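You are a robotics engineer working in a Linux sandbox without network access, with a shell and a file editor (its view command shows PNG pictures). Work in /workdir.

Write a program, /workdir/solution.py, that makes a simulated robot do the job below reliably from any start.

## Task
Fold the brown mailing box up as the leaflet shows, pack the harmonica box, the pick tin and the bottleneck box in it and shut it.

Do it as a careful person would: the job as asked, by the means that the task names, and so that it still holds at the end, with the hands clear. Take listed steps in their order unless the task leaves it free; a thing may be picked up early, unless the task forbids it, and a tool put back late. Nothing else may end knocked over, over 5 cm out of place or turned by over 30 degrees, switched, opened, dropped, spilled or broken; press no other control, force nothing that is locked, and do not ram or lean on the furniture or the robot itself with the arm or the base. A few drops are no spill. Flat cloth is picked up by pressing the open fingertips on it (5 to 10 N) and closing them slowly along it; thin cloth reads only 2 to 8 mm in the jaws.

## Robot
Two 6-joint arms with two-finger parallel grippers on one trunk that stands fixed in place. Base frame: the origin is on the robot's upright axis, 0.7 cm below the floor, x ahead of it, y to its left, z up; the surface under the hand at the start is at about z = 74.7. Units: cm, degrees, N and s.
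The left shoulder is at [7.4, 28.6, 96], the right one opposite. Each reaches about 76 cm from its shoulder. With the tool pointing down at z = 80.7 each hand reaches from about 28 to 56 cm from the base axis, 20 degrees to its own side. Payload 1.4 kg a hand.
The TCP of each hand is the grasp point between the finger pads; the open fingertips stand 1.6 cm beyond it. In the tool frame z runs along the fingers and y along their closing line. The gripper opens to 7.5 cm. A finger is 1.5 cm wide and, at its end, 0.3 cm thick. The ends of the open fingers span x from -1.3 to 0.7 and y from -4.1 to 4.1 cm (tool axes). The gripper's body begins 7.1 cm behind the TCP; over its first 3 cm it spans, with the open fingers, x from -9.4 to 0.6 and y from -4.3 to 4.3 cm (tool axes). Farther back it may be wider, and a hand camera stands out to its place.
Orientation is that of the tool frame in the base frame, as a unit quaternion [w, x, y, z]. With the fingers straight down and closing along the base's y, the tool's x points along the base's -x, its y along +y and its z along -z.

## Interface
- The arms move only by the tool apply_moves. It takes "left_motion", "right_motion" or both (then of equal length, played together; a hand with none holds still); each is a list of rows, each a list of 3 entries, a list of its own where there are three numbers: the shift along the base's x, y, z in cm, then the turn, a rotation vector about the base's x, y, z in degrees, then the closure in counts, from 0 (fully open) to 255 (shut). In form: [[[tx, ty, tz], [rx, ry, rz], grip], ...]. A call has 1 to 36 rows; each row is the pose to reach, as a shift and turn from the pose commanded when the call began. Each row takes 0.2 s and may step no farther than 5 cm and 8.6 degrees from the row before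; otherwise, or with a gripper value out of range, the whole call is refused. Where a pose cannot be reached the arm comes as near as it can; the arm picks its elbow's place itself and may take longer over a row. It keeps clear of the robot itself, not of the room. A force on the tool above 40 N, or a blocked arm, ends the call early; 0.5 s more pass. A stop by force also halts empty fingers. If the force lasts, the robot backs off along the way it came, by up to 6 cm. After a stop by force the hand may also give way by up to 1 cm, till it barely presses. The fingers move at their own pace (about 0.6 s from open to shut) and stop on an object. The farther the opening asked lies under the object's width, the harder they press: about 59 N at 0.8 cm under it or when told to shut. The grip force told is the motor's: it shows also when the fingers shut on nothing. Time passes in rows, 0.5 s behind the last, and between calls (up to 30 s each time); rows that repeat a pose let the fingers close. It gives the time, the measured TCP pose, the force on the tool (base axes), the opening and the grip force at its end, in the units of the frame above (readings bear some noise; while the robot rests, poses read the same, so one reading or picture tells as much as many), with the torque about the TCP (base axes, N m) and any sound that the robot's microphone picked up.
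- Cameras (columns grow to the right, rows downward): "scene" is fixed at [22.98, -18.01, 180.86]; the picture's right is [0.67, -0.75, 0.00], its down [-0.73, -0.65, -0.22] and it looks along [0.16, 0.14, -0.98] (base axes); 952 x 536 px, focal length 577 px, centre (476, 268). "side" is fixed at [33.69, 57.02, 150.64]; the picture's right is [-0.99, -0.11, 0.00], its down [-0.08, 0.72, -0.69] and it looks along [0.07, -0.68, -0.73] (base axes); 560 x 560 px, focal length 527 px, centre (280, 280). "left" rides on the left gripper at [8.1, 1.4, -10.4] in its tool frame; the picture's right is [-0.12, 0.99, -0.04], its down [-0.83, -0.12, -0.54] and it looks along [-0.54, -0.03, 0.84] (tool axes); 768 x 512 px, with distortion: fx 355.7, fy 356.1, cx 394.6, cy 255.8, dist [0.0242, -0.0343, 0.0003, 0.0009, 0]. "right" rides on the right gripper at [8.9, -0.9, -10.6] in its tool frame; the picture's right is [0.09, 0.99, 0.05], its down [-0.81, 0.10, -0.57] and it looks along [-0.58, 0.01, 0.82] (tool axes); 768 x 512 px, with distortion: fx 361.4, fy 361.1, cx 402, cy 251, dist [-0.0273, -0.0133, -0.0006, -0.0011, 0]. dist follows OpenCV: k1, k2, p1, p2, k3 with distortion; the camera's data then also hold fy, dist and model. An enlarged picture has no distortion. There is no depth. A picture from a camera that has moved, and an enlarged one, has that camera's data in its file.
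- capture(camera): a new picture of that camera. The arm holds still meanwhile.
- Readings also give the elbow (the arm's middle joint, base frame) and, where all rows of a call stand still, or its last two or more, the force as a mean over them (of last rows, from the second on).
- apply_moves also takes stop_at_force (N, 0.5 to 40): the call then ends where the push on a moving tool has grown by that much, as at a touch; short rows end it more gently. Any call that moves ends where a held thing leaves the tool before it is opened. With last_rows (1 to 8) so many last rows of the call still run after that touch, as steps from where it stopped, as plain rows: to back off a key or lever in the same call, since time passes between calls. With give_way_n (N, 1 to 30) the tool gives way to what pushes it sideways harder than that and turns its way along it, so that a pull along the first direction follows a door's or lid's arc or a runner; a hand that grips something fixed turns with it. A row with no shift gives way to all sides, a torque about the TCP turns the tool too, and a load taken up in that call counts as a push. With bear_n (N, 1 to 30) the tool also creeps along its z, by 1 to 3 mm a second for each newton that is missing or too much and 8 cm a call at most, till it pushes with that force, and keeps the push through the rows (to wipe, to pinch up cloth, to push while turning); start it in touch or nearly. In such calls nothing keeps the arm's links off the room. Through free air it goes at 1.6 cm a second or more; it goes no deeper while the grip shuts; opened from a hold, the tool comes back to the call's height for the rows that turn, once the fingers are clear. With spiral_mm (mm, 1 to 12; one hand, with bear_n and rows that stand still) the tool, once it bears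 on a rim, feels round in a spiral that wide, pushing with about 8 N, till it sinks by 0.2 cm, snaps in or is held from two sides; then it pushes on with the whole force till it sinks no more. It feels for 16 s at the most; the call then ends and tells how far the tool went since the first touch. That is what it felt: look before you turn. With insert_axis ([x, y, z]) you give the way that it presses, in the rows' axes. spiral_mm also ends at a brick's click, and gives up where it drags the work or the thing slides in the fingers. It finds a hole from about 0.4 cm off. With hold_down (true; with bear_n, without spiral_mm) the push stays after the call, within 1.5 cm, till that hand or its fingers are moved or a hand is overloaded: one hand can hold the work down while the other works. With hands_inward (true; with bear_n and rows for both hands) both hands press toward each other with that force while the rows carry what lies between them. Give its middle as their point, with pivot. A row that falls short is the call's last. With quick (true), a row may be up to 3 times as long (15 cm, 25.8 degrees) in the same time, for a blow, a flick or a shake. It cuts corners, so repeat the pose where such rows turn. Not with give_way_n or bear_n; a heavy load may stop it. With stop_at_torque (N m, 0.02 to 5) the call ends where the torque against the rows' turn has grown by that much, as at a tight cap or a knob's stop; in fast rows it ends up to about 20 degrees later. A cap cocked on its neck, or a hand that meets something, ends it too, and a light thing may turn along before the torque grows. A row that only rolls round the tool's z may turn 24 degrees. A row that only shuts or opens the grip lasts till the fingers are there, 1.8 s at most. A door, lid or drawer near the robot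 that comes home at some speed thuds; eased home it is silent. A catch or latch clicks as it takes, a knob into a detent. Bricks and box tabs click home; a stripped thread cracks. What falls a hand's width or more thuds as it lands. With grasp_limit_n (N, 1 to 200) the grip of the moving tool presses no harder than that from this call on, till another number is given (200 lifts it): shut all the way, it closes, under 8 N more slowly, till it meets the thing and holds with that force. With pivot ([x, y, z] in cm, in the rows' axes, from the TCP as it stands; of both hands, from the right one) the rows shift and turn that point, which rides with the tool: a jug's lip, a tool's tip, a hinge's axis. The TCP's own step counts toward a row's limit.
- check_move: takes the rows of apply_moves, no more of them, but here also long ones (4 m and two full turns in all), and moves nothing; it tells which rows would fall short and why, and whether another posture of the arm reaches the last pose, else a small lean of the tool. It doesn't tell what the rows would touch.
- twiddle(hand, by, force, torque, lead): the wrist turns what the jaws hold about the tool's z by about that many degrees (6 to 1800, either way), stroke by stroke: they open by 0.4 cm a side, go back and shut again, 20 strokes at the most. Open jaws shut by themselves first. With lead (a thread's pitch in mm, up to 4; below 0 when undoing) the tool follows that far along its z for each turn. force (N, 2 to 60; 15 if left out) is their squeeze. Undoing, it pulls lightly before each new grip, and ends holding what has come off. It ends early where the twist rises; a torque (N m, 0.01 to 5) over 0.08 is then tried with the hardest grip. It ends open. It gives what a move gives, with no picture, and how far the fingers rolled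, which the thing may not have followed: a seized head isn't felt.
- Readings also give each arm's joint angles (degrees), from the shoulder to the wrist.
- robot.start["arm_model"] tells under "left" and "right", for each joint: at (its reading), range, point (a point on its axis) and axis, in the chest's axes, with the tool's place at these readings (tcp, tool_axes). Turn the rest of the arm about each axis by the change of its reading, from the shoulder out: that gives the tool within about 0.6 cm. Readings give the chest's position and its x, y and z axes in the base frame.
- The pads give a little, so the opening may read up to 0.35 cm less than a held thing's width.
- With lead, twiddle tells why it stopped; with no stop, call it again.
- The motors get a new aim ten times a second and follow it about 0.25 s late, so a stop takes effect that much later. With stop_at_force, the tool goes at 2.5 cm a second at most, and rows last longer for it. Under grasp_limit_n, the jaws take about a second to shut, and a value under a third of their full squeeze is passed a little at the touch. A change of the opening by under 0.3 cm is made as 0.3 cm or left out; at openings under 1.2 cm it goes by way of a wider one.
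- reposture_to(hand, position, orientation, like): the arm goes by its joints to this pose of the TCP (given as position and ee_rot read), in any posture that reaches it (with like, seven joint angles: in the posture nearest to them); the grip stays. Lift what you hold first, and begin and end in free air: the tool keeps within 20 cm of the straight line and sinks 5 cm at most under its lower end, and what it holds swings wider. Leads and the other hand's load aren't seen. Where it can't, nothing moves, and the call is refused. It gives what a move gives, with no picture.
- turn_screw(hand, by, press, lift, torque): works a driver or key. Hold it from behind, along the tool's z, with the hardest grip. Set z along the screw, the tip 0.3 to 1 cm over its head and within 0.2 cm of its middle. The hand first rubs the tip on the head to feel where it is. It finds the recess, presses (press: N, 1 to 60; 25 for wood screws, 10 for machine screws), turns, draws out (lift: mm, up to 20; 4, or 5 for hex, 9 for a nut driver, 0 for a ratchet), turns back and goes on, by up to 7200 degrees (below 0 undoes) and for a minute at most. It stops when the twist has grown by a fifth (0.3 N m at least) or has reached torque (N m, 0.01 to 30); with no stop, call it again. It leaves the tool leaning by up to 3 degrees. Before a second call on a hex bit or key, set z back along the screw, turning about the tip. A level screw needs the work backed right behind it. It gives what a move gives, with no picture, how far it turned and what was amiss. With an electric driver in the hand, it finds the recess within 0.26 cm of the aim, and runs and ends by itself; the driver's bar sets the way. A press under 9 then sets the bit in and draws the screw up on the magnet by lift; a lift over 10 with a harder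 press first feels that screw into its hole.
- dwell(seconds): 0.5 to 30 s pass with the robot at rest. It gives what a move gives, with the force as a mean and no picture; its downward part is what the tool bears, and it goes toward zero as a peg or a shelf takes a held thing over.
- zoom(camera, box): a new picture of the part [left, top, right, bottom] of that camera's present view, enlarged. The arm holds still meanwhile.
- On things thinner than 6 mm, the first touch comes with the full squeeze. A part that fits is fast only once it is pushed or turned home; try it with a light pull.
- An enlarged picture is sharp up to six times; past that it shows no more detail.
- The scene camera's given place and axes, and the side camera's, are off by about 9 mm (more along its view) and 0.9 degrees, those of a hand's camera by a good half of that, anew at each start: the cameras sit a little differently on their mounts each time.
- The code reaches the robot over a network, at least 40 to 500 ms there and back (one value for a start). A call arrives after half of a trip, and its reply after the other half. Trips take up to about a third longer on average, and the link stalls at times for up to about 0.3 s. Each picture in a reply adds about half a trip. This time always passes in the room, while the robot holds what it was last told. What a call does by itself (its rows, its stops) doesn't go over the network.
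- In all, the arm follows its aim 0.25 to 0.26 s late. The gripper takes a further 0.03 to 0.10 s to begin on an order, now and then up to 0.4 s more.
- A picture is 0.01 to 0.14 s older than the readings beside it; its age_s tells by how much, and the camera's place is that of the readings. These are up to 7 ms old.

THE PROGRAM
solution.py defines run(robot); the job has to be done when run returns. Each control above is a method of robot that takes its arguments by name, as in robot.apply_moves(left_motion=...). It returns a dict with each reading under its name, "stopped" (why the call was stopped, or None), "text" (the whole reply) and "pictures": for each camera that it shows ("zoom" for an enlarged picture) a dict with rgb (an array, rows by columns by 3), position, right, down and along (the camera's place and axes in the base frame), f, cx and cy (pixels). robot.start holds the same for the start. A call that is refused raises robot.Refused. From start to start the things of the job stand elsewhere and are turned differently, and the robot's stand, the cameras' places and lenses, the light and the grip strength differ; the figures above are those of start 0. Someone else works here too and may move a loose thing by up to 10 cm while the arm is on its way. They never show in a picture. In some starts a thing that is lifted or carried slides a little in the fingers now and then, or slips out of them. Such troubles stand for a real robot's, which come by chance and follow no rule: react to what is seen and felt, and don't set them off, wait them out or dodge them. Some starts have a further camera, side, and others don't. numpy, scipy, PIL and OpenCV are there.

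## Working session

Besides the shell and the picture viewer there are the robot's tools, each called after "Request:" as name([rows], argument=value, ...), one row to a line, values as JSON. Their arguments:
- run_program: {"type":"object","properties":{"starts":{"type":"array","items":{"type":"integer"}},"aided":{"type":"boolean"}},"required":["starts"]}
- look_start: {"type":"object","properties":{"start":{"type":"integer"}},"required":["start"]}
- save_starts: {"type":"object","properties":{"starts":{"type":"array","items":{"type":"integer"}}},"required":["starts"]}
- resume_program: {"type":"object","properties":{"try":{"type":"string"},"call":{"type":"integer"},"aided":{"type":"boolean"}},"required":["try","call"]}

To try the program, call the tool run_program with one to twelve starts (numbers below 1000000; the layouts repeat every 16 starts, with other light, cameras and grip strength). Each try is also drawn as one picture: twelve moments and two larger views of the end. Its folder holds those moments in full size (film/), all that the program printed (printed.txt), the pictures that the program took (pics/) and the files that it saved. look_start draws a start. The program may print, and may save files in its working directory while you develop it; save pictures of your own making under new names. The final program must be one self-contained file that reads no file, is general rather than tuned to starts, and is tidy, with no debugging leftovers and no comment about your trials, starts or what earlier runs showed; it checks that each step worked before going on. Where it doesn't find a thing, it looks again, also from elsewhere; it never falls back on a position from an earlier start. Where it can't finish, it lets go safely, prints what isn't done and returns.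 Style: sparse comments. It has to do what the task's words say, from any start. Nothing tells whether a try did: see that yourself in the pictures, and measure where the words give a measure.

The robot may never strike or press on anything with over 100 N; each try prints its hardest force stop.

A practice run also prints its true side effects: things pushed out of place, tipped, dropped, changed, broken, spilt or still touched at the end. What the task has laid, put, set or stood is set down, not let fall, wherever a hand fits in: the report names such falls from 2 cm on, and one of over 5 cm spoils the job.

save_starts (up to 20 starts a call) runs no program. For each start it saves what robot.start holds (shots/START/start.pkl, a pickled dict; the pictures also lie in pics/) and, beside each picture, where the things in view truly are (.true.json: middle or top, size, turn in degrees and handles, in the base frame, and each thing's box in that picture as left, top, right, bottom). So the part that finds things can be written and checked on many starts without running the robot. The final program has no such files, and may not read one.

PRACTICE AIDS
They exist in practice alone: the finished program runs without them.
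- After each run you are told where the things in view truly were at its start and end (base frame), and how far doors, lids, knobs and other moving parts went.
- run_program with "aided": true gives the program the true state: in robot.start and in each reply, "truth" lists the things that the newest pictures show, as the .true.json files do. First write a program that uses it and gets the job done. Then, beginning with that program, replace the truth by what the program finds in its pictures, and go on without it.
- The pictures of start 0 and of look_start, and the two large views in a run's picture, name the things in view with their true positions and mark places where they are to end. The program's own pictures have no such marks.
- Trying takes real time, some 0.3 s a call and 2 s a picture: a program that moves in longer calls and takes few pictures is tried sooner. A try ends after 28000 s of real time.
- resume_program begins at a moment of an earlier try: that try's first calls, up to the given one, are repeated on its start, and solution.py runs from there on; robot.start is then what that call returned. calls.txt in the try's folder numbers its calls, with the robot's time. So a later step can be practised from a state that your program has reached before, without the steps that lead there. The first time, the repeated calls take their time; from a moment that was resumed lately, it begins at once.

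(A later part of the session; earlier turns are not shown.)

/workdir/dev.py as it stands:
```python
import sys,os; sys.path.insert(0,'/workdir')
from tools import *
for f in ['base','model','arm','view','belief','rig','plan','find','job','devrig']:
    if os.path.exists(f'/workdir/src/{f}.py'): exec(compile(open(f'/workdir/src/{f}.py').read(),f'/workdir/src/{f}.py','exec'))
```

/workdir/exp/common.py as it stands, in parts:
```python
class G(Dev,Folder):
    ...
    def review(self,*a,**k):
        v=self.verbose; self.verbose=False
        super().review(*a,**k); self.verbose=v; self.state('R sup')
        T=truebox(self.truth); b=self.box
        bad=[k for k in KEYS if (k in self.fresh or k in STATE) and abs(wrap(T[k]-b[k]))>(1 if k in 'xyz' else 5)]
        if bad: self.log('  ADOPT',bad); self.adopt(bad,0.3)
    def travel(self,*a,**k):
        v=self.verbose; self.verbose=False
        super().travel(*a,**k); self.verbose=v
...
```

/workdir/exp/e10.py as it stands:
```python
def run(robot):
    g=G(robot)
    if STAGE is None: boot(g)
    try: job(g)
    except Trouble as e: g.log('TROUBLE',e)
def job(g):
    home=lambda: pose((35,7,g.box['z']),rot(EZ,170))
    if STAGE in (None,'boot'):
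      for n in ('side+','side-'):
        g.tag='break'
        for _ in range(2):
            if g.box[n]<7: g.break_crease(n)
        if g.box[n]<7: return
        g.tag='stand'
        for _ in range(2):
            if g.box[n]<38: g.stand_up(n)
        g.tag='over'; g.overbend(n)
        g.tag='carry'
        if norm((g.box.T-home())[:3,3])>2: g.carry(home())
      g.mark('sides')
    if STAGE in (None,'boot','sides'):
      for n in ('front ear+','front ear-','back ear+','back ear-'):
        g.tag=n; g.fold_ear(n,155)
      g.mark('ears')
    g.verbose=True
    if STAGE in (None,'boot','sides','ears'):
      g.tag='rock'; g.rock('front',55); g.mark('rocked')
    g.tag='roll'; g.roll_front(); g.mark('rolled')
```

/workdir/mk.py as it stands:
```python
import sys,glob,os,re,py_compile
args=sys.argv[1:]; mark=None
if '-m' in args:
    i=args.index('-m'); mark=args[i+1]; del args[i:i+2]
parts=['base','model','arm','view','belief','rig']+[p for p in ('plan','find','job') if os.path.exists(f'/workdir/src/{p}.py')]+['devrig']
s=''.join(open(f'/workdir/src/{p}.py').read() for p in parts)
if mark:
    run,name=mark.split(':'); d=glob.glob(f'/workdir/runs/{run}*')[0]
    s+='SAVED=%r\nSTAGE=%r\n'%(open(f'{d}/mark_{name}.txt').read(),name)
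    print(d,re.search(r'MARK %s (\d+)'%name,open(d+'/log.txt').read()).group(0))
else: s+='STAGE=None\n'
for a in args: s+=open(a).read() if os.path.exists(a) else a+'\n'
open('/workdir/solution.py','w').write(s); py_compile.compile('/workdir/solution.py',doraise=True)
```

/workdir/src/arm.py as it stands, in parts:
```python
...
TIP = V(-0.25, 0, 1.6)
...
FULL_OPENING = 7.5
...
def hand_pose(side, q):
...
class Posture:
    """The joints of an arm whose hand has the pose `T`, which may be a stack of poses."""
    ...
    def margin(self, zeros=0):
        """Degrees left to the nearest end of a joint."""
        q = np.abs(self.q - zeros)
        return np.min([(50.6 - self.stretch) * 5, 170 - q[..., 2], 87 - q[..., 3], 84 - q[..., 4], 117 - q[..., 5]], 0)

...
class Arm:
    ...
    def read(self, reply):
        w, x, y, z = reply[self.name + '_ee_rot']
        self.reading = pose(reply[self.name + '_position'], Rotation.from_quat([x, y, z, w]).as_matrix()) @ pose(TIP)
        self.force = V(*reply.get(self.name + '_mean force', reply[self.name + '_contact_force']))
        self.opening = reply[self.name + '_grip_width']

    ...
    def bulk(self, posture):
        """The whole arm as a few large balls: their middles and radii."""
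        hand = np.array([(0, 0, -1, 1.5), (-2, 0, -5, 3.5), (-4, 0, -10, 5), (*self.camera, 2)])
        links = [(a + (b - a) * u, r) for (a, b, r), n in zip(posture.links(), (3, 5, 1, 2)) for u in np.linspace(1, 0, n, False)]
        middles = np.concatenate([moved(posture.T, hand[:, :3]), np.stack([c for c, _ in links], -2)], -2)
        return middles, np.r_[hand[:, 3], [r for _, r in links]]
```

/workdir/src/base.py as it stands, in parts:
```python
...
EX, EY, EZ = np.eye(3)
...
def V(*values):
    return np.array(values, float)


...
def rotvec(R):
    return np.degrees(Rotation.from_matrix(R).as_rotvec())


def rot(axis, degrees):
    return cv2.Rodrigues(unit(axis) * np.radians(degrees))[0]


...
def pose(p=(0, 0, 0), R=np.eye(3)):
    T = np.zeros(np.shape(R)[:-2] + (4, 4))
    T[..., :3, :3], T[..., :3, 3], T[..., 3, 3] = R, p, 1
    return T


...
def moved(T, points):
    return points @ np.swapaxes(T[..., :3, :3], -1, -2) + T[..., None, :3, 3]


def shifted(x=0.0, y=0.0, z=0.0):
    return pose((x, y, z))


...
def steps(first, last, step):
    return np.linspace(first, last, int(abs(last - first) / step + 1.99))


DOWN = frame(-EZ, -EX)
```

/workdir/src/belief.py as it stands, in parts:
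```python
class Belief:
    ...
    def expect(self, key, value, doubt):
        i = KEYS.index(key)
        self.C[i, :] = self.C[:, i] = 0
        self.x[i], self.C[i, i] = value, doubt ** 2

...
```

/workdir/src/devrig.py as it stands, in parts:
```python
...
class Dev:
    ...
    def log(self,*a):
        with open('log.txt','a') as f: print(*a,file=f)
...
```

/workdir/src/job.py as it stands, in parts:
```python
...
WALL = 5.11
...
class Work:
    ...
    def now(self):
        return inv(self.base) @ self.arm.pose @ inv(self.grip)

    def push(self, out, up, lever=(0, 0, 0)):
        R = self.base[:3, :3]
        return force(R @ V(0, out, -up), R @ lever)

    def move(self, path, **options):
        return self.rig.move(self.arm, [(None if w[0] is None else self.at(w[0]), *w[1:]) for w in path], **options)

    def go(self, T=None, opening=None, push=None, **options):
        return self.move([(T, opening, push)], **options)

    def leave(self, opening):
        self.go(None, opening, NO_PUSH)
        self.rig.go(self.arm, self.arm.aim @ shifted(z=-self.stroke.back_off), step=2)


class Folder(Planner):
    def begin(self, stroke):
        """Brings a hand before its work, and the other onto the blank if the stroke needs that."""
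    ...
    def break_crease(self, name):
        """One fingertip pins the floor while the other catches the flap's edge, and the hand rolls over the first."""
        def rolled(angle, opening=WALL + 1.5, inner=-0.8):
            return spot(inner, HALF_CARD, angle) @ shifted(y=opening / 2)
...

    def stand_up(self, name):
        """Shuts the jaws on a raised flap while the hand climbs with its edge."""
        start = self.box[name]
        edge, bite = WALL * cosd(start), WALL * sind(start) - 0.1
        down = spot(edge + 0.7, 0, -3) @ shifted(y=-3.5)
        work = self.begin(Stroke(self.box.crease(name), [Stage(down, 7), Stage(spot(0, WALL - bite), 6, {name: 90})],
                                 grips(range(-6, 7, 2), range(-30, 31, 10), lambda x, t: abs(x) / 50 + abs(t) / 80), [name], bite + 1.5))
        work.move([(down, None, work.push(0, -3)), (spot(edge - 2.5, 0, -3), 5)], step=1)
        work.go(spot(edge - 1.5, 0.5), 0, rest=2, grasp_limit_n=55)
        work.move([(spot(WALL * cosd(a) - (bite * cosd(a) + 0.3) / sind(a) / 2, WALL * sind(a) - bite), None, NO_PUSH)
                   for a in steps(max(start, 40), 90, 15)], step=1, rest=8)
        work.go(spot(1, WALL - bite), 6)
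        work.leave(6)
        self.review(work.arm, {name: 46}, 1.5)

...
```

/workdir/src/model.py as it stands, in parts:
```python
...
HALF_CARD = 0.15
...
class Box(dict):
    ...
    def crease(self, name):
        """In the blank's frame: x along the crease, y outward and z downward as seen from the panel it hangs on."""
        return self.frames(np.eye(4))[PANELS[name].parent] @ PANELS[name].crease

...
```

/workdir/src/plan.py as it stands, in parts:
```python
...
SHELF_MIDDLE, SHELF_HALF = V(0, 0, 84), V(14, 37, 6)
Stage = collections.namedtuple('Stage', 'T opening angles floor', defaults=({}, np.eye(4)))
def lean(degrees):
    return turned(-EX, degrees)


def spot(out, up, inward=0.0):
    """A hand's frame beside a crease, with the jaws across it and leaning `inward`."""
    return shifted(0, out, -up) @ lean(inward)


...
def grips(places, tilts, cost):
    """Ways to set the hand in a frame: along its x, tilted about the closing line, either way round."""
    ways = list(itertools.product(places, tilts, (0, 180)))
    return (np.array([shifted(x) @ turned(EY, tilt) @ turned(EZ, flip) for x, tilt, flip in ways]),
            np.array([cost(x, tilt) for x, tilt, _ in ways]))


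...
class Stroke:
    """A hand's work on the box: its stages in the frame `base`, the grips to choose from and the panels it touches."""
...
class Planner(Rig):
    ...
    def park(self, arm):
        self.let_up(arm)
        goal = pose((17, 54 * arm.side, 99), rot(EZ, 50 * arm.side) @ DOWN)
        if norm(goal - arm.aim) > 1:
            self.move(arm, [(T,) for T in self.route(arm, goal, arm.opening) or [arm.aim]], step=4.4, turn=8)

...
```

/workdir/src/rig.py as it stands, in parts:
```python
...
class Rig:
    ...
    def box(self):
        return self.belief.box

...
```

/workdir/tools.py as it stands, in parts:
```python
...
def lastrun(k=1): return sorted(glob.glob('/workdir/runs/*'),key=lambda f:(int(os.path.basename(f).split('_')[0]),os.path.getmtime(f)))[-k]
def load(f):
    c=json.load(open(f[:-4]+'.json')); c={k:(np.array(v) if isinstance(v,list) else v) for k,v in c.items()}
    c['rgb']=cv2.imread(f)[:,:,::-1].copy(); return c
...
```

```bash
cd /workdir && ./lg
```

```text
runs/029_start10
  choose 1.00 left x0 t0  0.0s
[37] break R sup: box 38.6 14.0 164 (+0.0 -0.0 +0.0 -0) S+=10 | L[10.1 -0.0 3.1] F[2 0 -1] w7.5
  choose 1.00 left x0 t0  0.0s
[49] stand R sup: box 41.0 13.3 162 (+0.0 -0.1 +0.0 +1) S-=1 S+=45 | L[12.3 -0.0 6.6] F[0 -0 -2] w6.0
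  choose 0.82 right x4 t-30  0.0s
  choose 0.82 right x4 t-30  0.0s
[64] over R sup: box 41.2 14.1 163 (+0.0 -0.0 +0.0 -0) S-=1 S+=83(95) FE+=-1 BE-=1 BE+=-1 W-=1 | R[8.6 7.1 6.5] F[-1 -4 -2] w5.0
  ADOPT ['side+']
  choose 1.00 left x0 t0  0.0s
  choose 1.00 left x0 t0  0.0s
[76] carry R sup: box 35.2 7.2 170 (-0.0 +0.0 +0.0 +0) S-=1 S+=83 FE+=-1 BE-=1 BE+=-1 W-=1? | L[9.0 -0.1 6.9] F[0 0 -3] w5.0
  choose 1.00 left x2 t0  0.0s
[87] break R sup: box 35.2 7.3 170 (-0.0 -0.0 +0.0 -0) S+=83 FE+=-1 BE-=1 BE+=-1 W-=1 | L[-11.1 -2.5 1.7] F[-5 3 -2] w7.5
  choose 1.00 left x2 t0  0.0s
[99] break R sup: box 35.2 7.3 170 (-0.0 -0.0 +0.0 +0) S-=4 S+=82 FE+=-1 BE-=1 BE+=-1 W-=1 | L[-10.5 -2.4 3.0] F[-3 2 -2] w7.5
```

```bash
cd /workdir && cat > mv.py <<'E'
from dev import *
run=lastrun() if len(sys.argv)<4 else glob.glob('runs/'+sys.argv[3]+'*')[0]
f=open(run+'/moves.pkl','rb'); M=[]
while True:
    try: M.append(pickle.load(f))
    except EOFError: break
for m in M:
    if int(sys.argv[1])<=m['n']<=int(sys.argv[2]):
        W=m['rows'][-1][0]; q=Posture(m['side'],m['read']).q
        print(m['n'],m['tag'],len(m['rows']),'w%.2f/%.1f'%(m['w'],m['rows'][-1][1]),m['read'][:3,3],'miss',(m['read']-W)[:3,3],np.round(rotvec((m['read']@inv(W))[:3,:3]),1),'F',np.round(m['Fm']),'q',np.round(q))
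E
./py mv.py 28 34; ./py mv.py 77 99; python3 tools.py -n 'n>76' -c 4 -H 300
```

```text
28 break 1 w6.58/6.6 [27.6  16.95 76.5 ] miss [-0.24  0.39  0.02] [ 0.5  0.1 -0. ] F [-1.  1.  2.] q [-42.  15. 140.  21.   3.  64.]
29 break 1 w6.58/6.6 [28.1  16.64 76.75] miss [0.06 0.19 0.09] [ 0.  -0.4  0.1] F [-4.  3.  2.] q [-42.  15. 139.  21.   3.  65.]
30 break 8 w6.54/6.6 [27.2  16.94 74.35] miss [-0.56  0.11 -0.22] [ 0.1  1.6 -0.2] F [-2. -1. 24.] q [-41.  19. 140.  17.   1.  65.]
31 break 5 w5.32/4.4 [27.47 16.79 74.41] miss [-0.32 -0.04 -0.21] [-0.2  1.  -0.2] F [-2.  1. 24.] q [-41.  19. 140.  17.   1.  65.]
32 break 11 w4.65/4.4 [27.87 17.01 75.49] miss [-0.44  0.33 -0.2 ] [1.  0.8 0.1] F [-2.  1. 24.] q [-34.  44. 102.  62.  -8.  74.]
33 break 6 w7.46/7.5 [26.88 17.38 76.68] miss [-1.16  0.48  0.67] [1.8 2.8 0.4] F [-3.  2.  1.] q [-34.  44. 102.  66.  -8.  74.]
34 break 1 w7.46/7.5 [28.91 16.55 77.57] miss [-0.09 -0.08 -0.17] [0.3 0.3 0.1] F [-2.  0. -2.] q [-34.  43.  98.  67.  -8.  75.]
77 break 17 w6.58/6.6 [46.82  6.38 76.92] miss [ 0.17 -0.26  0.16] [-0.5 -0.4  0.1] F [ 8. -6. -2.] q [-34.  61.  57.  64.  -1.  66.]
79 break 1 w6.58/6.6 [46.34  6.94 76.36] miss [-0.18  0.04 -0.32] [0.2 0.5 0.1] F [ 2. -2. -0.] q [-34.  61.  59.  63.  -1.  67.]
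80 break 1 w6.58/6.6 [46.9   6.5  77.25] miss [ 0.03 -0.11  0.11] [-0.4 -0.5  0.1] F [-2.  1.  1.] q [-34.  61.  57.  64.  -1.  67.]
81 break 9 w6.54/6.6 [46.3   6.52 74.31] miss [-0.05 -0.21 -0.11] [0.3 0.9 0.3] F [-1.  1. 25.] q [-34.  64.  57.  62.  -2.  66.]
82 break 5 w4.62/4.4 [46.72  6.37 74.11] miss [ 0.71 -0.41 -0.34] [-0.1 -0.7 -0.1] F [ 2. -1. 23.] q [-34.  63.  59.  60.  -1.  66.]
83 break 6 w7.49/7.5 [46.65  7.02 74.93] miss [0.42 0.31 0.07] [ 1.  -0.9 -0.1] F [ 8. -5. -1.] q [-34.  62.  61.  60.   0.  67.]
84 break 1 w7.49/7.5 [46.57  7.17 76.46] miss [ 0.22  0.47 -0.4 ] [ 1.1 -0.2 -0. ] F [ 5. -4. -2.] q [-34.  61.  59.  63.  -0.  67.]
88 break 1 w6.61/6.6 [46.92  6.73 77.01] miss [0.27 0.13 0.15] [ 0.5 -0.7  0.1] F [-1.  2. -0.] q [-34.  61.  58.  64.  -0.  67.]
90 break 1 w6.61/6.6 [46.56  6.67 76.71] miss [0.2 0.2 0. ] [ 0.6 -0.3  0.1] F [ 3. -2.  1.] q [-34.  61.  58.  63.  -0.  67.]
91 break 1 w6.61/6.6 [46.59  6.66 76.81] miss [ 0.16  0.25 -0.04] [ 0.4 -0.2  0.2] F [-9.  6.  0.] q [-34.  61.  58.  64.  -1.  67.]
92 break 8 w6.54/6.6 [46.18  6.45 74.3 ] miss [-0.1  -0.24 -0.11] [0.3 0.7 0.3] F [ 1. -1. 23.] q [-35.  64.  58.  62.  -1.  66.]
93 break 5 w4.72/4.4 [46.78  6.35 74.18] miss [ 0.85 -0.4  -0.26] [-0.2 -0.9  0.1] F [ 1. -1. 22.] q [-34.  63.  59.  60.  -1.  67.]
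94 break 11 w4.38/4.4 [45.89  6.61 74.9 ] miss [-0.06 -0.22 -0.83] [ 2.9  2.5 -0.4] F [-5. -0. 34.] q [-41.  42. 106.   8.  15.  64.]
95 break 6 w7.46/7.5 [47.54  6.33 77.29] miss [ 1.08 -0.23  0.95] [ 0.8 -3.1  0.2] F [ 1. -1. -2.] q [-41.  39. 110.   1.  17.  65.]
96 break 1 w7.46/7.5 [45.93  7.13 78.02] miss [ 0.47  0.38 -0.04] [ 1.1 -1.1  0.5] F [ 3. -2. -2.] q [-41.  36. 112.   4.  17.  64.]
/workdir/runs/029_start10 8
```

View /workdir/tmp/v.png

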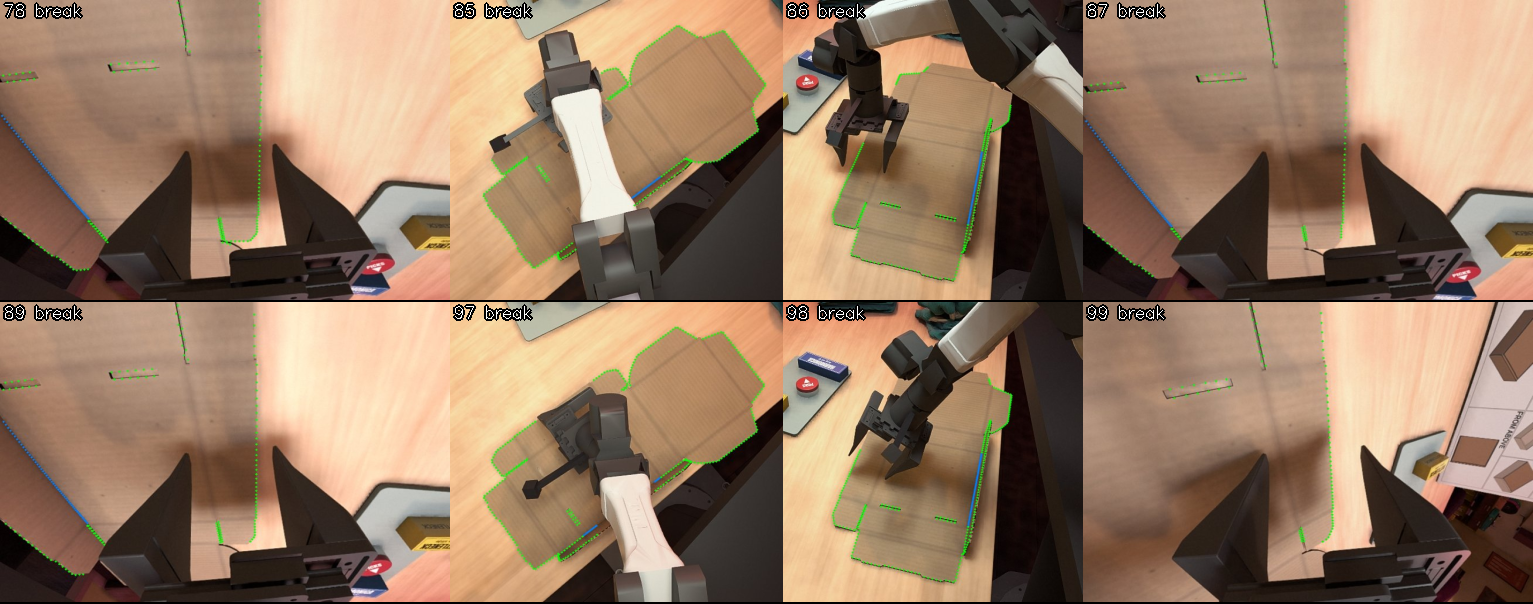

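```bash
cd /workdir && python3 - <<'E'
s=open('src/job.py').read()
a=s.index("        def rolled(angle, opening=WALL"); b=s.index("    def stand_up")
s=s[:a]+'''        def rolled(angle, width, inner=-1.4):
            return spot(inner, HALF_CARD, angle) @ shifted(y=width / 2)

        def pinned(angle, width):
            return work.push(0, -26, -lean(angle)[:3, 1] * width / 2)
        opening = WALL + 2.1
        work = self.begin(Stroke(self.box.crease(name), [Stage(rolled(-5, opening), opening), Stage(rolled(30, 6), 6, {name: 38})],
                                 grips(range(-6, 7, 2), (-15, -7, 0, 7, 15), lambda x, t: abs(x) / 50 + abs(t) / 40), [name], 2.0))
        work.move([(rolled(-5, opening),), (None, None, pinned(-5, opening))], step=1)
        inner = work.now[1, 3] - work.arm.opening / 2
        width = WALL - inner
        work.go(rolled(-5, width, inner), WALL - 0.7, rest=2, grasp_limit_n=13)
        work.move([(rolled(a, width - a / 60, inner), None, pinned(a, width)) for a in steps(-2, 30, 5)], rest=2)
        work.leave(FULL_OPENING)
        self.review(work.arm, {name: 12})

'''+s[b:]
open('src/job.py','w').write(s)
s=open('exp/e10.py').read()
s=s.replace("g.tag='break'","g.tag='break'; g.verbose=True").replace("g.tag='stand'","g.tag='stand'; g.verbose=False")
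open('exp/e10.py','w').write(s)
E
python3 mk.py -m 028:boot exp/common.py exp/e10.py
```

```text
/workdir/runs/028_start10 MARK boot 25
```

Request:
resume_program(try="028_start10", call=25, aided=true)

```text
start 10: the program ran to its end; ended at 56 s after 23 calls; force stops 0; side effects: wj box right side is still touched; picture: runs/030_start10/film.png
truly, at the start (base frame, cm): brown mailing box middle [38.5, 14.1, 74.4], turned 164.0 degrees; harmonica box middle [59.8, -23.0, 76.4], turned -25.0 degrees; brown mailing box inside top [38.5, 14.0, 74.6], turned 164.0 degrees; pick tin middle [61.7, -15.2, 76.3], turned 22.0 degrees; bottleneck box middle [68.2, -9.4, 76.6], turned 163.0 degrees; brown mailing box right side middle [27.7, 17.2, 74.4], turned to 0.0 degrees (shut 90.0, open 0.0); brown mailing box right back ear middle [24.6, 5.9, 74.4], turned to 0.0 degrees (shut 90.0, open 0.0); brown mailing box back wall middle [35.4, 2.8, 74.4], turned to -0.0 degrees (shut 90.0, open 0.0); brown mailing box lid flap middle [29.5, -18.3, 74.4], turned to 0.0 degrees (shut 90.0, open 0.0); brown mailing box right front ear middle [30.9, 28.5, 74.4], turned to -0.0 degrees (shut 90.0, open 0.0); brown mailing box front wall middle [41.7, 25.4, 74.4], turned to -0.0 degrees (shut 90.0, open 0.0); brown mailing box lid middle [32.4, -7.9, 74.4], turned to 0.0 degrees (shut 90.0, open 0.0); brown mailing box left side middle [49.3, 11.1, 74.4], turned to 0.0 degrees (shut 90.0, open 0.0); brown mailing box right lid wing middle [22.4, -5.5, 74.4], turned to 0.0 degrees (shut 90.0, open 0.0); brown mailing box wall top middle [42.4, 28.2, 74.4], turned to -0.0 degrees (shut 90.0, open 0.0); brown mailing box left back ear middle [46.2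, -0.1, 74.4], turned to 0.0 degrees (shut 90.0, open 0.0)
truly, at the end (base frame, cm): brown mailing box middle [37.6, 14.8, 74.4], turned 166.0 degrees; harmonica box middle [59.8, -23.0, 76.4], turned -25.0 degrees; brown mailing box inside top [37.5, 14.6, 74.6], turned 166.0 degrees; pick tin middle [61.7, -15.2, 76.3], turned 22.0 degrees; bottleneck box middle [68.2, -9.4, 76.6], turned 163.0 degrees; brown mailing box right side middle [26.7, 17.5, 74.4], turned to -0.0 degrees (shut 90.0, open 0.0); brown mailing box right front ear middle [29.6, 28.9, 74.4], turned to 0.0 degrees (shut 90.0, open 0.0); brown mailing box right back ear middle [23.9, 6.2, 74.4], turned to 0.0 degrees (shut 90.0, open 0.0); brown mailing box front wall middle [40.4, 26.2, 74.4], turned to 0.0 degrees (shut 90.0, open 0.0); brown mailing box back wall middle [34.7, 3.4, 74.4], turned to 0.0 degrees (shut 90.0, open 0.0); brown mailing box wall top middle [41.2, 29.0, 74.4], turned to -0.0 degrees (shut 90.0, open 0.0); brown mailing box inner wall middle [41.8, 31.7, 74.4], turned to -0.0 degrees (shut 90.0, open 0.0); brown mailing box left side middle [48.5, 12.1, 74.4], turned to 0.0 degrees (shut 90.0, open 0.0); brown mailing box right lid wing middle [22.0, -5.3, 74.4], turned to 0.0 degrees (shut 90.0, open 0.0); brown mailing box left front ear middle [51.3, 23.5, 74.4], turned to 0.0 degrees (shut 90.0, open 0.0); brown mailing box lid middle [32.0, -7.4, 74.4], turned to -0.0 degrees (shut 90.0, open 0.0)
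truly, parts that move: brown mailing box right side turns from 90 (shut) to 0 (open) degrees: 0 at the start, 0 to 0.3 on the way, -0 at the end; brown mailing box right back ear turns from 90 (shut) to 0 (open) degrees: 0 at the start, 0 to 0 on the way, 0 at the end; brown mailing box back wall turns from 90 (shut) to 0 (open) degrees: -0 at the start, -0 to -0 on the way, 0 at the end; brown mailing box lid flap turns from 90 (shut) to 0 (open) degrees: 0 at the start, 0 to 0 on the way, 0 at the end; brown mailing box right front ear turns from 90 (shut) to 0 (open) degrees: -0 at the start, -0 to -0 on the way, 0 at the end; brown mailing box front wall turns from 90 (shut) to 0 (open) degrees: -0 at the start, -0 to -0 on the way, 0 at the end; brown mailing box lid turns from 90 (shut) to 0 (open) degrees: 0 at the start, 0 to 0 on the way, -0 at the end; brown mailing box left side turns from 90 (shut) to 0 (open) degrees: 0 at the start, 0 to 0 on the way, 0 at the end
```

```bash
cd /workdir && ./lg
```

```text
runs/030_start10
  choose 1.00 left x0 t0  0.0s
   !! [29] None ["left hand out of reach, approached as far as the arm can: row 6 (row 6: the arm would meet the robot's body; short by 0.6 cm and 1.0 degrees)"]
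[29] break :   | L[11.3 0.1 -0.0] F[-2 1 17] w7.1
[30] break :   | L[11.8 0.1 -0.1] F[-2 2 16] w5.7
   !! [31] None ["left hand out of reach, approached as far as the arm can: row 3 (row 3: the arm would meet the robot's body; short by 1.3 cm and 3.0 degrees)"]
[31] break :   | L[11.9 0.0 -0.4] F[3 1 25] w4.9
[32] break :   | L[13.1 -0.0 -0.3] F[5 3 28] w7.5
[33] break :   | L[13.2 -0.0 0.1] F[-4 3 2] w7.5
[36] break R sup: box 38.2 14.3 165 (-0.0 -0.0 +0.0 -0)  | L[12.7 -0.0 0.1] F[-4 3 2] w7.5
  choose 1.00 left x0 t0  0.0s
[38] break l sup 0.33 BAD: box 37.7 14.8 166 (+0.5 -0.5 +0.0 -1)  | L[13.2 -0.2 0.0] F[1 1 3] w7.2
   !! [41] None ["left hand out of reach, approached as far as the arm can: row 5 (row 5: the arm would meet the robot's body; short by 0.9 cm and 0.0 degrees)"]
[41] break :   | L[13.3 -0.4 0.1] F[2 4 23] w7.1
[42] break :   | L[12.5 -0.4 -0.2] F[3 3 18] w5.5
   !! [43] None ["left hand out of reach, approached as far as the arm can: row 3 (row 3: the arm would meet the robot's body; short by 0.3 cm and 1.0 degrees)"]
[43] break :   | L[12.6 -0.4 -0.4] F[7 3 28] w5.1
[44] break :   | L[13.6 -0.5 -0.4] F[8 3 32] w7.4
[45] break :   | L[13.8 -0.4 0.0] F[-3 3 4] w7.5
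[48] break R sup: box 37.6 14.8 166 (-0.0 -0.0 +0.0 -0)  | L[13.0 -0.3 0.0] F[-3 3 4] w7.5
```

```bash
cd /workdir && cat > exp/e11.py <<'E'
def run(robot):
    g=G(robot); L,R=g.arms; g.belief.expect('z',74.9,1); g.belief.expect('x',90,1)
    rng=np.random.default_rng(5)
    g.park(R); g.travel(L,pose((38,15,88),rot(EZ,-25)@DOWN),7.5)
    q0=Posture(1,L.sent).q
    def row(T): return [((T - L.sent) @ V(*-TIP, 1))[:3].tolist(), rotvec((T @ inv(L.sent))[:3, :3]).tolist(),0]
    D=[]; t0=time.time()
    while len(D)<700 and time.time()-t0<400:
        Rm=rot(EZ,rng.uniform(0,360))@rot(EX,rng.uniform(0,65))@rot(EZ,rng.uniform(0,360))@DOWN
        p=V(44,rng.uniform(-25,55),rng.uniform(67,85) if rng.random()<0.8 else rng.uniform(85,100))
        T=np.array([pose(p-EX*k,Rm) for k in np.arange(0,40,0.6)]); P=Posture(1,T); m=P.margin()
        B,r=L.bulk(P); sh=np.delete(norm(np.maximum(np.abs(B - SHELF_MIDDLE) - SHELF_HALF, 0), axis=-1)-r,[4,5,6],-1).min(-1)
        ok=np.flatnonzero((m>3)&(sh<11))
        if len(ok)<8 or sh[ok[0]]<7 or sh[ok].min()>1.5: continue
        T=T[ok[0]:ok[0]+29]; q1=P.q[ok[0]]
        T=np.concatenate([hand_pose(1,np.linspace(q0,q1,9)[1:-1]),T])
        try: r=robot.check_move(left_motion=[row(t) for t in T])
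        except robot.Refused as e: g.log('refused',e); continue
        D.append(dict(T=T,text=r['text'],cam=L.camera))
    pickle.dump(D,open('cm.pkl','wb')); g.log(len(D),time.time()-t0); [g.log(d['text'][:400]) for d in D[:3]]
E
python3 mk.py exp/common.py exp/e11.py
```

```text
(no output)
```

Request:
run_program(starts=[10], aided=true)

```text
start 10: the program ran to its end; ended at 118 s after 702 calls; force stops 0; side effects: none; picture: runs/031_start10/film.png
truly, at the start (base frame, cm): brown mailing box middle [38.5, 14.1, 74.4], turned 164.0 degrees; harmonica box middle [59.8, -23.0, 76.4], turned -25.0 degrees; brown mailing box inside top [38.5, 14.0, 74.6], turned 164.0 degrees; pick tin middle [61.7, -15.2, 76.3], turned 22.0 degrees; bottleneck box middle [68.2, -9.4, 76.6], turned 163.0 degrees; brown mailing box right side middle [27.7, 17.2, 74.4], turned to 0.0 degrees (shut 90.0, open 0.0); brown mailing box right back ear middle [24.6, 5.9, 74.4], turned to 0.0 degrees (shut 90.0, open 0.0); brown mailing box back wall middle [35.4, 2.8, 74.4], turned to -0.0 degrees (shut 90.0, open 0.0); brown mailing box lid flap middle [29.5, -18.3, 74.4], turned to 0.0 degrees (shut 90.0, open 0.0); brown mailing box right front ear middle [30.9, 28.5, 74.4], turned to -0.0 degrees (shut 90.0, open 0.0); brown mailing box front wall middle [41.7, 25.4, 74.4], turned to -0.0 degrees (shut 90.0, open 0.0); brown mailing box lid middle [32.4, -7.9, 74.4], turned to 0.0 degrees (shut 90.0, open 0.0); brown mailing box left side middle [49.3, 11.1, 74.4], turned to 0.0 degrees (shut 90.0, open 0.0); brown mailing box right lid wing middle [22.4, -5.5, 74.4], turned to 0.0 degrees (shut 90.0, open 0.0); brown mailing box wall top middle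 [42.4, 28.2, 74.4], turned to -0.0 degrees (shut 90.0, open 0.0); brown mailing box left back ear middle [46.2, -0.1, 74.4], turned to 0.0 degrees (shut 90.0, open 0.0)
truly, at the end (base frame, cm): brown mailing box middle [38.5, 14.1, 74.4], turned 164.0 degrees; harmonica box middle [59.8, -23.0, 76.4], turned -25.0 degrees; brown mailing box inside top [38.5, 14.0, 74.6], turned 164.0 degrees; pick tin middle [61.7, -15.2, 76.3], turned 22.0 degrees; bottleneck box middle [68.2, -9.4, 76.6], turned 163.0 degrees; brown mailing box right side middle [27.7, 17.2, 74.4], turned to 0.0 degrees (shut 90.0, open 0.0); brown mailing box front wall middle [41.7, 25.4, 74.4], turned to -0.0 degrees (shut 90.0, open 0.0); brown mailing box left side middle [49.3, 11.1, 74.4], turned to 0.0 degrees (shut 90.0, open 0.0); brown mailing box back wall middle [35.4, 2.8, 74.4], turned to -0.0 degrees (shut 90.0, open 0.0); brown mailing box wall top middle [42.4, 28.2, 74.4], turned to -0.0 degrees (shut 90.0, open 0.0); brown mailing box right front ear middle [30.9, 28.5, 74.4], turned to -0.0 degrees (shut 90.0, open 0.0); brown mailing box right back ear middle [24.6, 5.9, 74.4], turned to 0.0 degrees (shut 90.0, open 0.0); brown mailing box left front ear middle [52.5, 22.5, 74.4], turned to -0.0 degrees (shut 90.0, open 0.0); brown mailing box inner wall middle [43.2, 31.0, 74.4], turned to 0.0 degrees (shut 90.0, open 0.0); brown mailing box left back ear middle [46.2, -0.1, 74.4], turned to 0.0 degrees (shut 90.0, open 0.0); teal band t-shirt middle [30.7, -48.8, 77.4], its own corners (two of the hem, then the upper outer ends) [[22.8, -48.4, 74.4], [30.1, -48.4, 74.4], [34.4, -59.2, 74.4], [26.2, -40.6, 74.4]], the middle of its top edge [38.8, -52.1, 74.8], 20% lying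 open
truly, parts that move: brown mailing box right side turns from 90 (shut) to 0 (open) degrees: 0 at the start, 0 to 0 on the way, 0 at the end; brown mailing box right back ear turns from 90 (shut) to 0 (open) degrees: 0 at the start, 0 to 0 on the way, 0 at the end; brown mailing box back wall turns from 90 (shut) to 0 (open) degrees: -0 at the start, -0 to -0 on the way, -0 at the end; brown mailing box lid flap turns from 90 (shut) to 0 (open) degrees: 0 at the start, 0 to 0 on the way, 0 at the end; brown mailing box right front ear turns from 90 (shut) to 0 (open) degrees: -0 at the start, -0 to -0 on the way, -0 at the end; brown mailing box front wall turns from 90 (shut) to 0 (open) degrees: -0 at the start, -0 to -0 on the way, -0 at the end; brown mailing box lid turns from 90 (shut) to 0 (open) degrees: 0 at the start, 0 to 0 on the way, 0 at the end; brown mailing box left side turns from 90 (shut) to 0 (open) degrees: 0 at the start, 0 to 0 on the way, 0 at the end
```

```bash
cd /workdir && ./lg; cat tmp/cm.py | head -30
```

```text
runs/031_start10
700 196.34946417808533
left hand would fall short: row 31, 32, 33, 34, 35, 36 (row 31: the arm would meet the robot's body; short by 0.6 cm and 0.0 degrees; no clear posture reaches the last pose from here; it does with the tool turned by [-14.0, 4.0, -4.0] degrees about the base axes)
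left hand would fall short: row 25, 26, 27, 28, 29, 30, 31, 32, 33, 34, 35, 36 (row 25: the arm would meet the robot's body; short by 0.5 cm and 0.0 degrees; no clear posture reaches the last pose from here; it does with the tool turned by [-6.0, 29.0, 3.0] degrees about the base axes)
left hand would fall short: row 26, 27, 28, 29, 30, 31, 32, 33, 34, 35, 36 (row 26: the arm would meet the robot's body; short by 0.5 cm and 0.0 degrees; no clear posture reaches the last pose from here; it does with the tool turned by [-8.0, 6.0, 11.0] degrees about the base axes)
from dev import *
exec(open('exp/e7.py').read().split('def run')[0])
D=pickle.load(open('runs/019_start4/cm.pkl','rb'))
names=['ua']*5+['fa']*5+['kn']*5+['mo']*5+['tip','fin','body','cam']
import collections
S=collections.defaultdict(list); Q=collections.defaultdict(list)
for d in D:
    m=re.search(r'short: row (\d+)',d['text']); A=cloud(1,*d['L'])
    if 'body' in d['text']: continue
    k=int(m.group(1))-1 if m else -1
    B=cloud(-1,*spun(-1,*d['T'],d['angs'][k]))
    G=np.linalg.norm(A[:,None,:3]-B[None,:,:3],axis=2)-A[:,None,3]-B[None,:,3]
    i,j=np.unravel_index(G.argmin(),G.shape)
    (S if m else Q)[tuple(sorted((names[i],names[j])))].append(G.min())
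for k in sorted(set(S)|set(Q),key=lambda k:-len(S[k])): print(k,len(S[k]),np.percentile(S[k] or [0],[0,10,50,90,100]),len(Q[k]),np.percentile(Q[k] or [0],[0,10,50,90,100]))
print([d['text'][:200] for d in D if 'short' in d['text']][:5])
```

```bash
cd /workdir && cat > tmp/cm2.py <<'E'
from dev import *
D=pickle.load(open('runs/031_start10/cm.pkl','rb'))
A=Arm.__new__(Arm); A.camera=D[0]['cam']
H=[];F=[]
for d in D:
    m=re.search(r"\(row (\d+): the arm would meet the robot's body; short by ([\d.]+)",d['text'])
    if m and int(m.group(1))>8: H.append(shifted(float(m.group(2))*0.8)@d['T'][int(m.group(1))-1])
    elif m: print('early',m.group(1),end=';')
    elif 'short' not in d['text']: F.append(d['T'][-1])
H=np.array(H);F=np.array(F); print(len(H),len(F))
pickle.dump((H,F),open('tmp/hf.pkl','wb'))
names=['tip','fin','body','cam','el','ua','ua','kn','fa','fa','fa','fa','wr','mo','mo']
for S in (H,F):
    B,r=A.bulk(Posture(1,S)); sh=norm(np.maximum(np.abs(B - SHELF_MIDDLE) - SHELF_HALF, 0), axis=-1)-r; sh[:,4:7]=99
    k=sh.argmin(1)
    for i in set(k): print(names[i],(k==i).sum(),np.percentile(sh[k==i,i],[0,10,50,90,100]))
B,r=A.bulk(Posture(1,H)); sh=norm(np.maximum(np.abs(B - SHELF_MIDDLE) - SHELF_HALF, 0), axis=-1)-r; sh[:,4:7]=99
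for j in np.argsort(-sh.min(1))[:12]: print(names[sh[j].argmin()],sh[j].min().round(1),B[j,sh[j].argmin()],H[j,:3,3],H[j,:3,2],H[j,:3,0],Posture(1,H[j]).q.round())
E
./py tmp/cm2.py
```

```text
641 46
tip 54 [-1.5   1.07  3.52  4.84  5.95]
fin 62 [-3.03 -0.57  4.08  5.55  8.79]
body 158 [-1.67  1.11  3.51  5.32  8.86]
cam 284 [-2.   -1.95  1.87  3.6   6.43]
kn 39 [-2.08 -1.11  1.12  2.9   4.96]
fa 8 [1.83 1.85 2.22 2.44 2.68]
wr 35 [-1.83 -0.17  1.52  3.13  4.77]
mo 1 [0.86 0.86 0.86 0.86 0.86]
tip 20 [-1.5  -1.5  -0.35  1.25  1.43]
fin 3 [-1.88 -1.72 -1.09  0.07  0.35]
body 1 [-1.44 -1.44 -1.44 -1.44 -1.44]
cam 21 [-2.   -2.   -0.57  1.06  2.84]
mo 1 [-1.51 -1.51 -1.51 -1.51 -1.51]
body 8.9 [21.05 48.93 81.97] [17.64 48.54 71.77] [-0.5   0.27 -0.82] [ 0.39 -0.77 -0.49] [ 41.  31. 135.  27.  32. -85.]
fin 8.8 [20.58 47.28 76.57] [18.52 46.6  71.64] [-0.47  0.23 -0.85] [ 0.15 -0.93 -0.34] [ 38.  33. 133.  29.  29. -70.]
fin 8.6 [20.38 46.96 75.28] [19.72 43.77 70.99] [-0.26 -0.27 -0.93] [ 0.33 -0.93  0.17] [ 53.  40. 125.  37.   3. -55.]
fin 8.6 [20.9  46.97 78.31] [21.68 44.14 73.8 ] [-0.04 -0.23 -0.97] [ 0.5  -0.85  0.18] [ 57.  28. 134.  31.  -5. -62.]
fin 7.3 [22.79 43.22 81.04] [19.12 46.1  78.34] [-0.54  0.32 -0.78] [-0.47  0.65  0.6 ] [ 17.  33. 129.  47.  27.  59.]
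cam 6.4 [22.43 34.06 87.96] [22.12 46.1  80.05] [-0.02  0.36 -0.93] [ 0.05 -0.93 -0.36] [ 39.  -3. 148.  22.  17. -52.]
tip 5.9 [19.48 42.04 80.75] [18.68 41.89 80.17] [-0.8  -0.15 -0.58] [ 0.26 -0.96 -0.11] [ 35.  46. 105.  81.  20. -83.]
body 5.8 [24.01 41.13 81.96] [24.76 31.1  78.09] [-0.08 -0.75 -0.66] [ 0.39 -0.63  0.67] [ 43.  42. 127.  53. -30. -56.]
body 5.8 [22.78 41.88 93.84] [19.36 44.2  83.9 ] [-0.01  0.01 -1.  ] [-0.84  0.55  0.01] [ 35.  -7. 141.  46.   1.  68.]
body 5.7 [24.73 21.01 82.32] [24.76 25.87 72.7 ] [-0.26  0.19 -0.95] [ 0.67  0.74 -0.04] [-27.  27. 139.  33.   3. 105.]
body 5.7 [ 24.7  -13.56  85.73] [ 24.6  -19.56  76.78] [-0.22 -0.77 -0.6 ] [ 0.52  0.42 -0.74] [-61.  44. 107. -15. -34.  53.]
cam 5.7 [16.86 44.15 84.19] [29.32 43.92 76.97] [ 0.42  0.09 -0.9 ] [-0.9   0.12 -0.41] [ 31.   6. 152.  -2.  -8.  35.]
```

```bash
cd /workdir && cat > tmp/cm3.py <<'E'
from dev import *
from scipy.optimize import least_squares
H,F=pickle.load(open('tmp/hf.pkl','rb')); cam=V(8.35,1.4,-12)
def balls(P,p):
    hand=np.array([(p[0],0,p[1]),(p[2],0,p[3]),(p[4],0,p[5]),(p[6],p[7],p[8])])
    _,s,e,k,w,_=P.points
    return np.concatenate([moved(P.T,hand),np.stack([w,w-7*P.axes[4],k,k+(e-k)*.2,k+(e-k)*.4],-2)],-2),np.r_[p[9:17],p[16]]
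def dist(P,p):
    B,r=balls(P,p)
    d=np.abs(B-V(0,0,p[17]))-V(14,p[18],p[19]); sh=norm(np.maximum(d,0),axis=-1)+np.minimum(d.max(-1),0)
    seat=norm(np.maximum(np.abs(np.abs(B)-V(p[20],30,p[21]))-V(0,0,p[22]),0),axis=-1)-p[23]
    col=norm(B[...,:2],axis=-1)-p[24]
    return np.stack([sh,seat,col])-r
PH,PF=Posture(1,H),Posture(1,F)
best=None
for it in range(12):
    p0=V(0,-1,-2,-5,-4,-10,8.3,1.4,-12,4,6,8,4,5,4,5,5, 86,37,4, 6,90,4,6, 6)+np.random.default_rng(it).normal(size=25)*(it>0)*1.5
    f=lambda p:np.r_[dist(PH,p).min((0,2)),np.minimum(dist(PF,p).min((0,2)),0),0.02*(p-p0)]
    s=least_squares(f,p0,loss='soft_l1',f_scale=0.5,max_nfev=60)
    if best is None or s.cost<best.cost: best=s
p=best.x; print(p); print(np.percentile(best.fun[:len(H)],[0,2,10,50,90,98,100]))
d=dist(PH,p); print(collections.Counter(np.unravel_index(d[:,i].argmin(),(3,9)) for i in range(len(H))).most_common().__repr__().replace('np.int64',''))
E
./py tmp/cm3.py
```

```text
[ -1.7   -3.14  -4.1   -7.75  -3.38  -7.49   8.66   0.81 -13.74   7.24   9.23   9.27   4.24   5.68   4.68   7.29   7.44  82.53  41.13   1.3    6.22  91.25   5.74   3.23  -0.87]
[-4.93 -1.97 -0.96  0.02  0.8   1.14  1.79]
[(((0), (3)), 160), (((0), (0)), 147), (((0), (2)), 138), (((0), (1)), 119), (((0), (4)), 23), (((0), (6)), 23), (((1), (3)), 19), (((1), (6)), 3), (((1), (2)), 3), (((1), (1)), 3), (((1), (0)), 2), (((1), (7)), 1)]
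```

```bash
cd /workdir && cat > tmp/cm4.py <<'E'
from dev import *
H,F=pickle.load(open('tmp/hf.pkl','rb'))
im=np.full((700,1500,3),255,np.uint8)
for j,pt in enumerate([(8.6,1.2,-13),(-4,0,-9),(0,0,0)]):
    for S,ring in ((H,-1),(F,1)):
        B=moved(S,np.array([pt],float))[:,0]
        for b in B:
            col=(0,0,255) if b[1]>36 else (0,160,0) if b[1]>22 else (255,0,0)
            cv2.circle(im,(int(j*500+b[0]*7),int((112-b[2])*7)),2,col,ring)
            if 78<b[2]<90: cv2.circle(im,(int(j*500+(b[1]+28)*5.5),int(690-b[0]*7)),2,col,ring)
    for x in (0,10,20,30): cv2.line(im,(j*500+x*7,0),(j*500+x*7,330),(200,200,200)); cv2.line(im,(j*500,690-x*7),(j*500+480,690-x*7),(200,200,200))
    for z in (70,80,90,100): cv2.line(im,(j*500,(112-z)*7),(j*500+300,(112-z)*7),(200,200,200))
cv2.imwrite('tmp/v.png',im)
E
./py tmp/cm4.py
```

```text
(no output)
```

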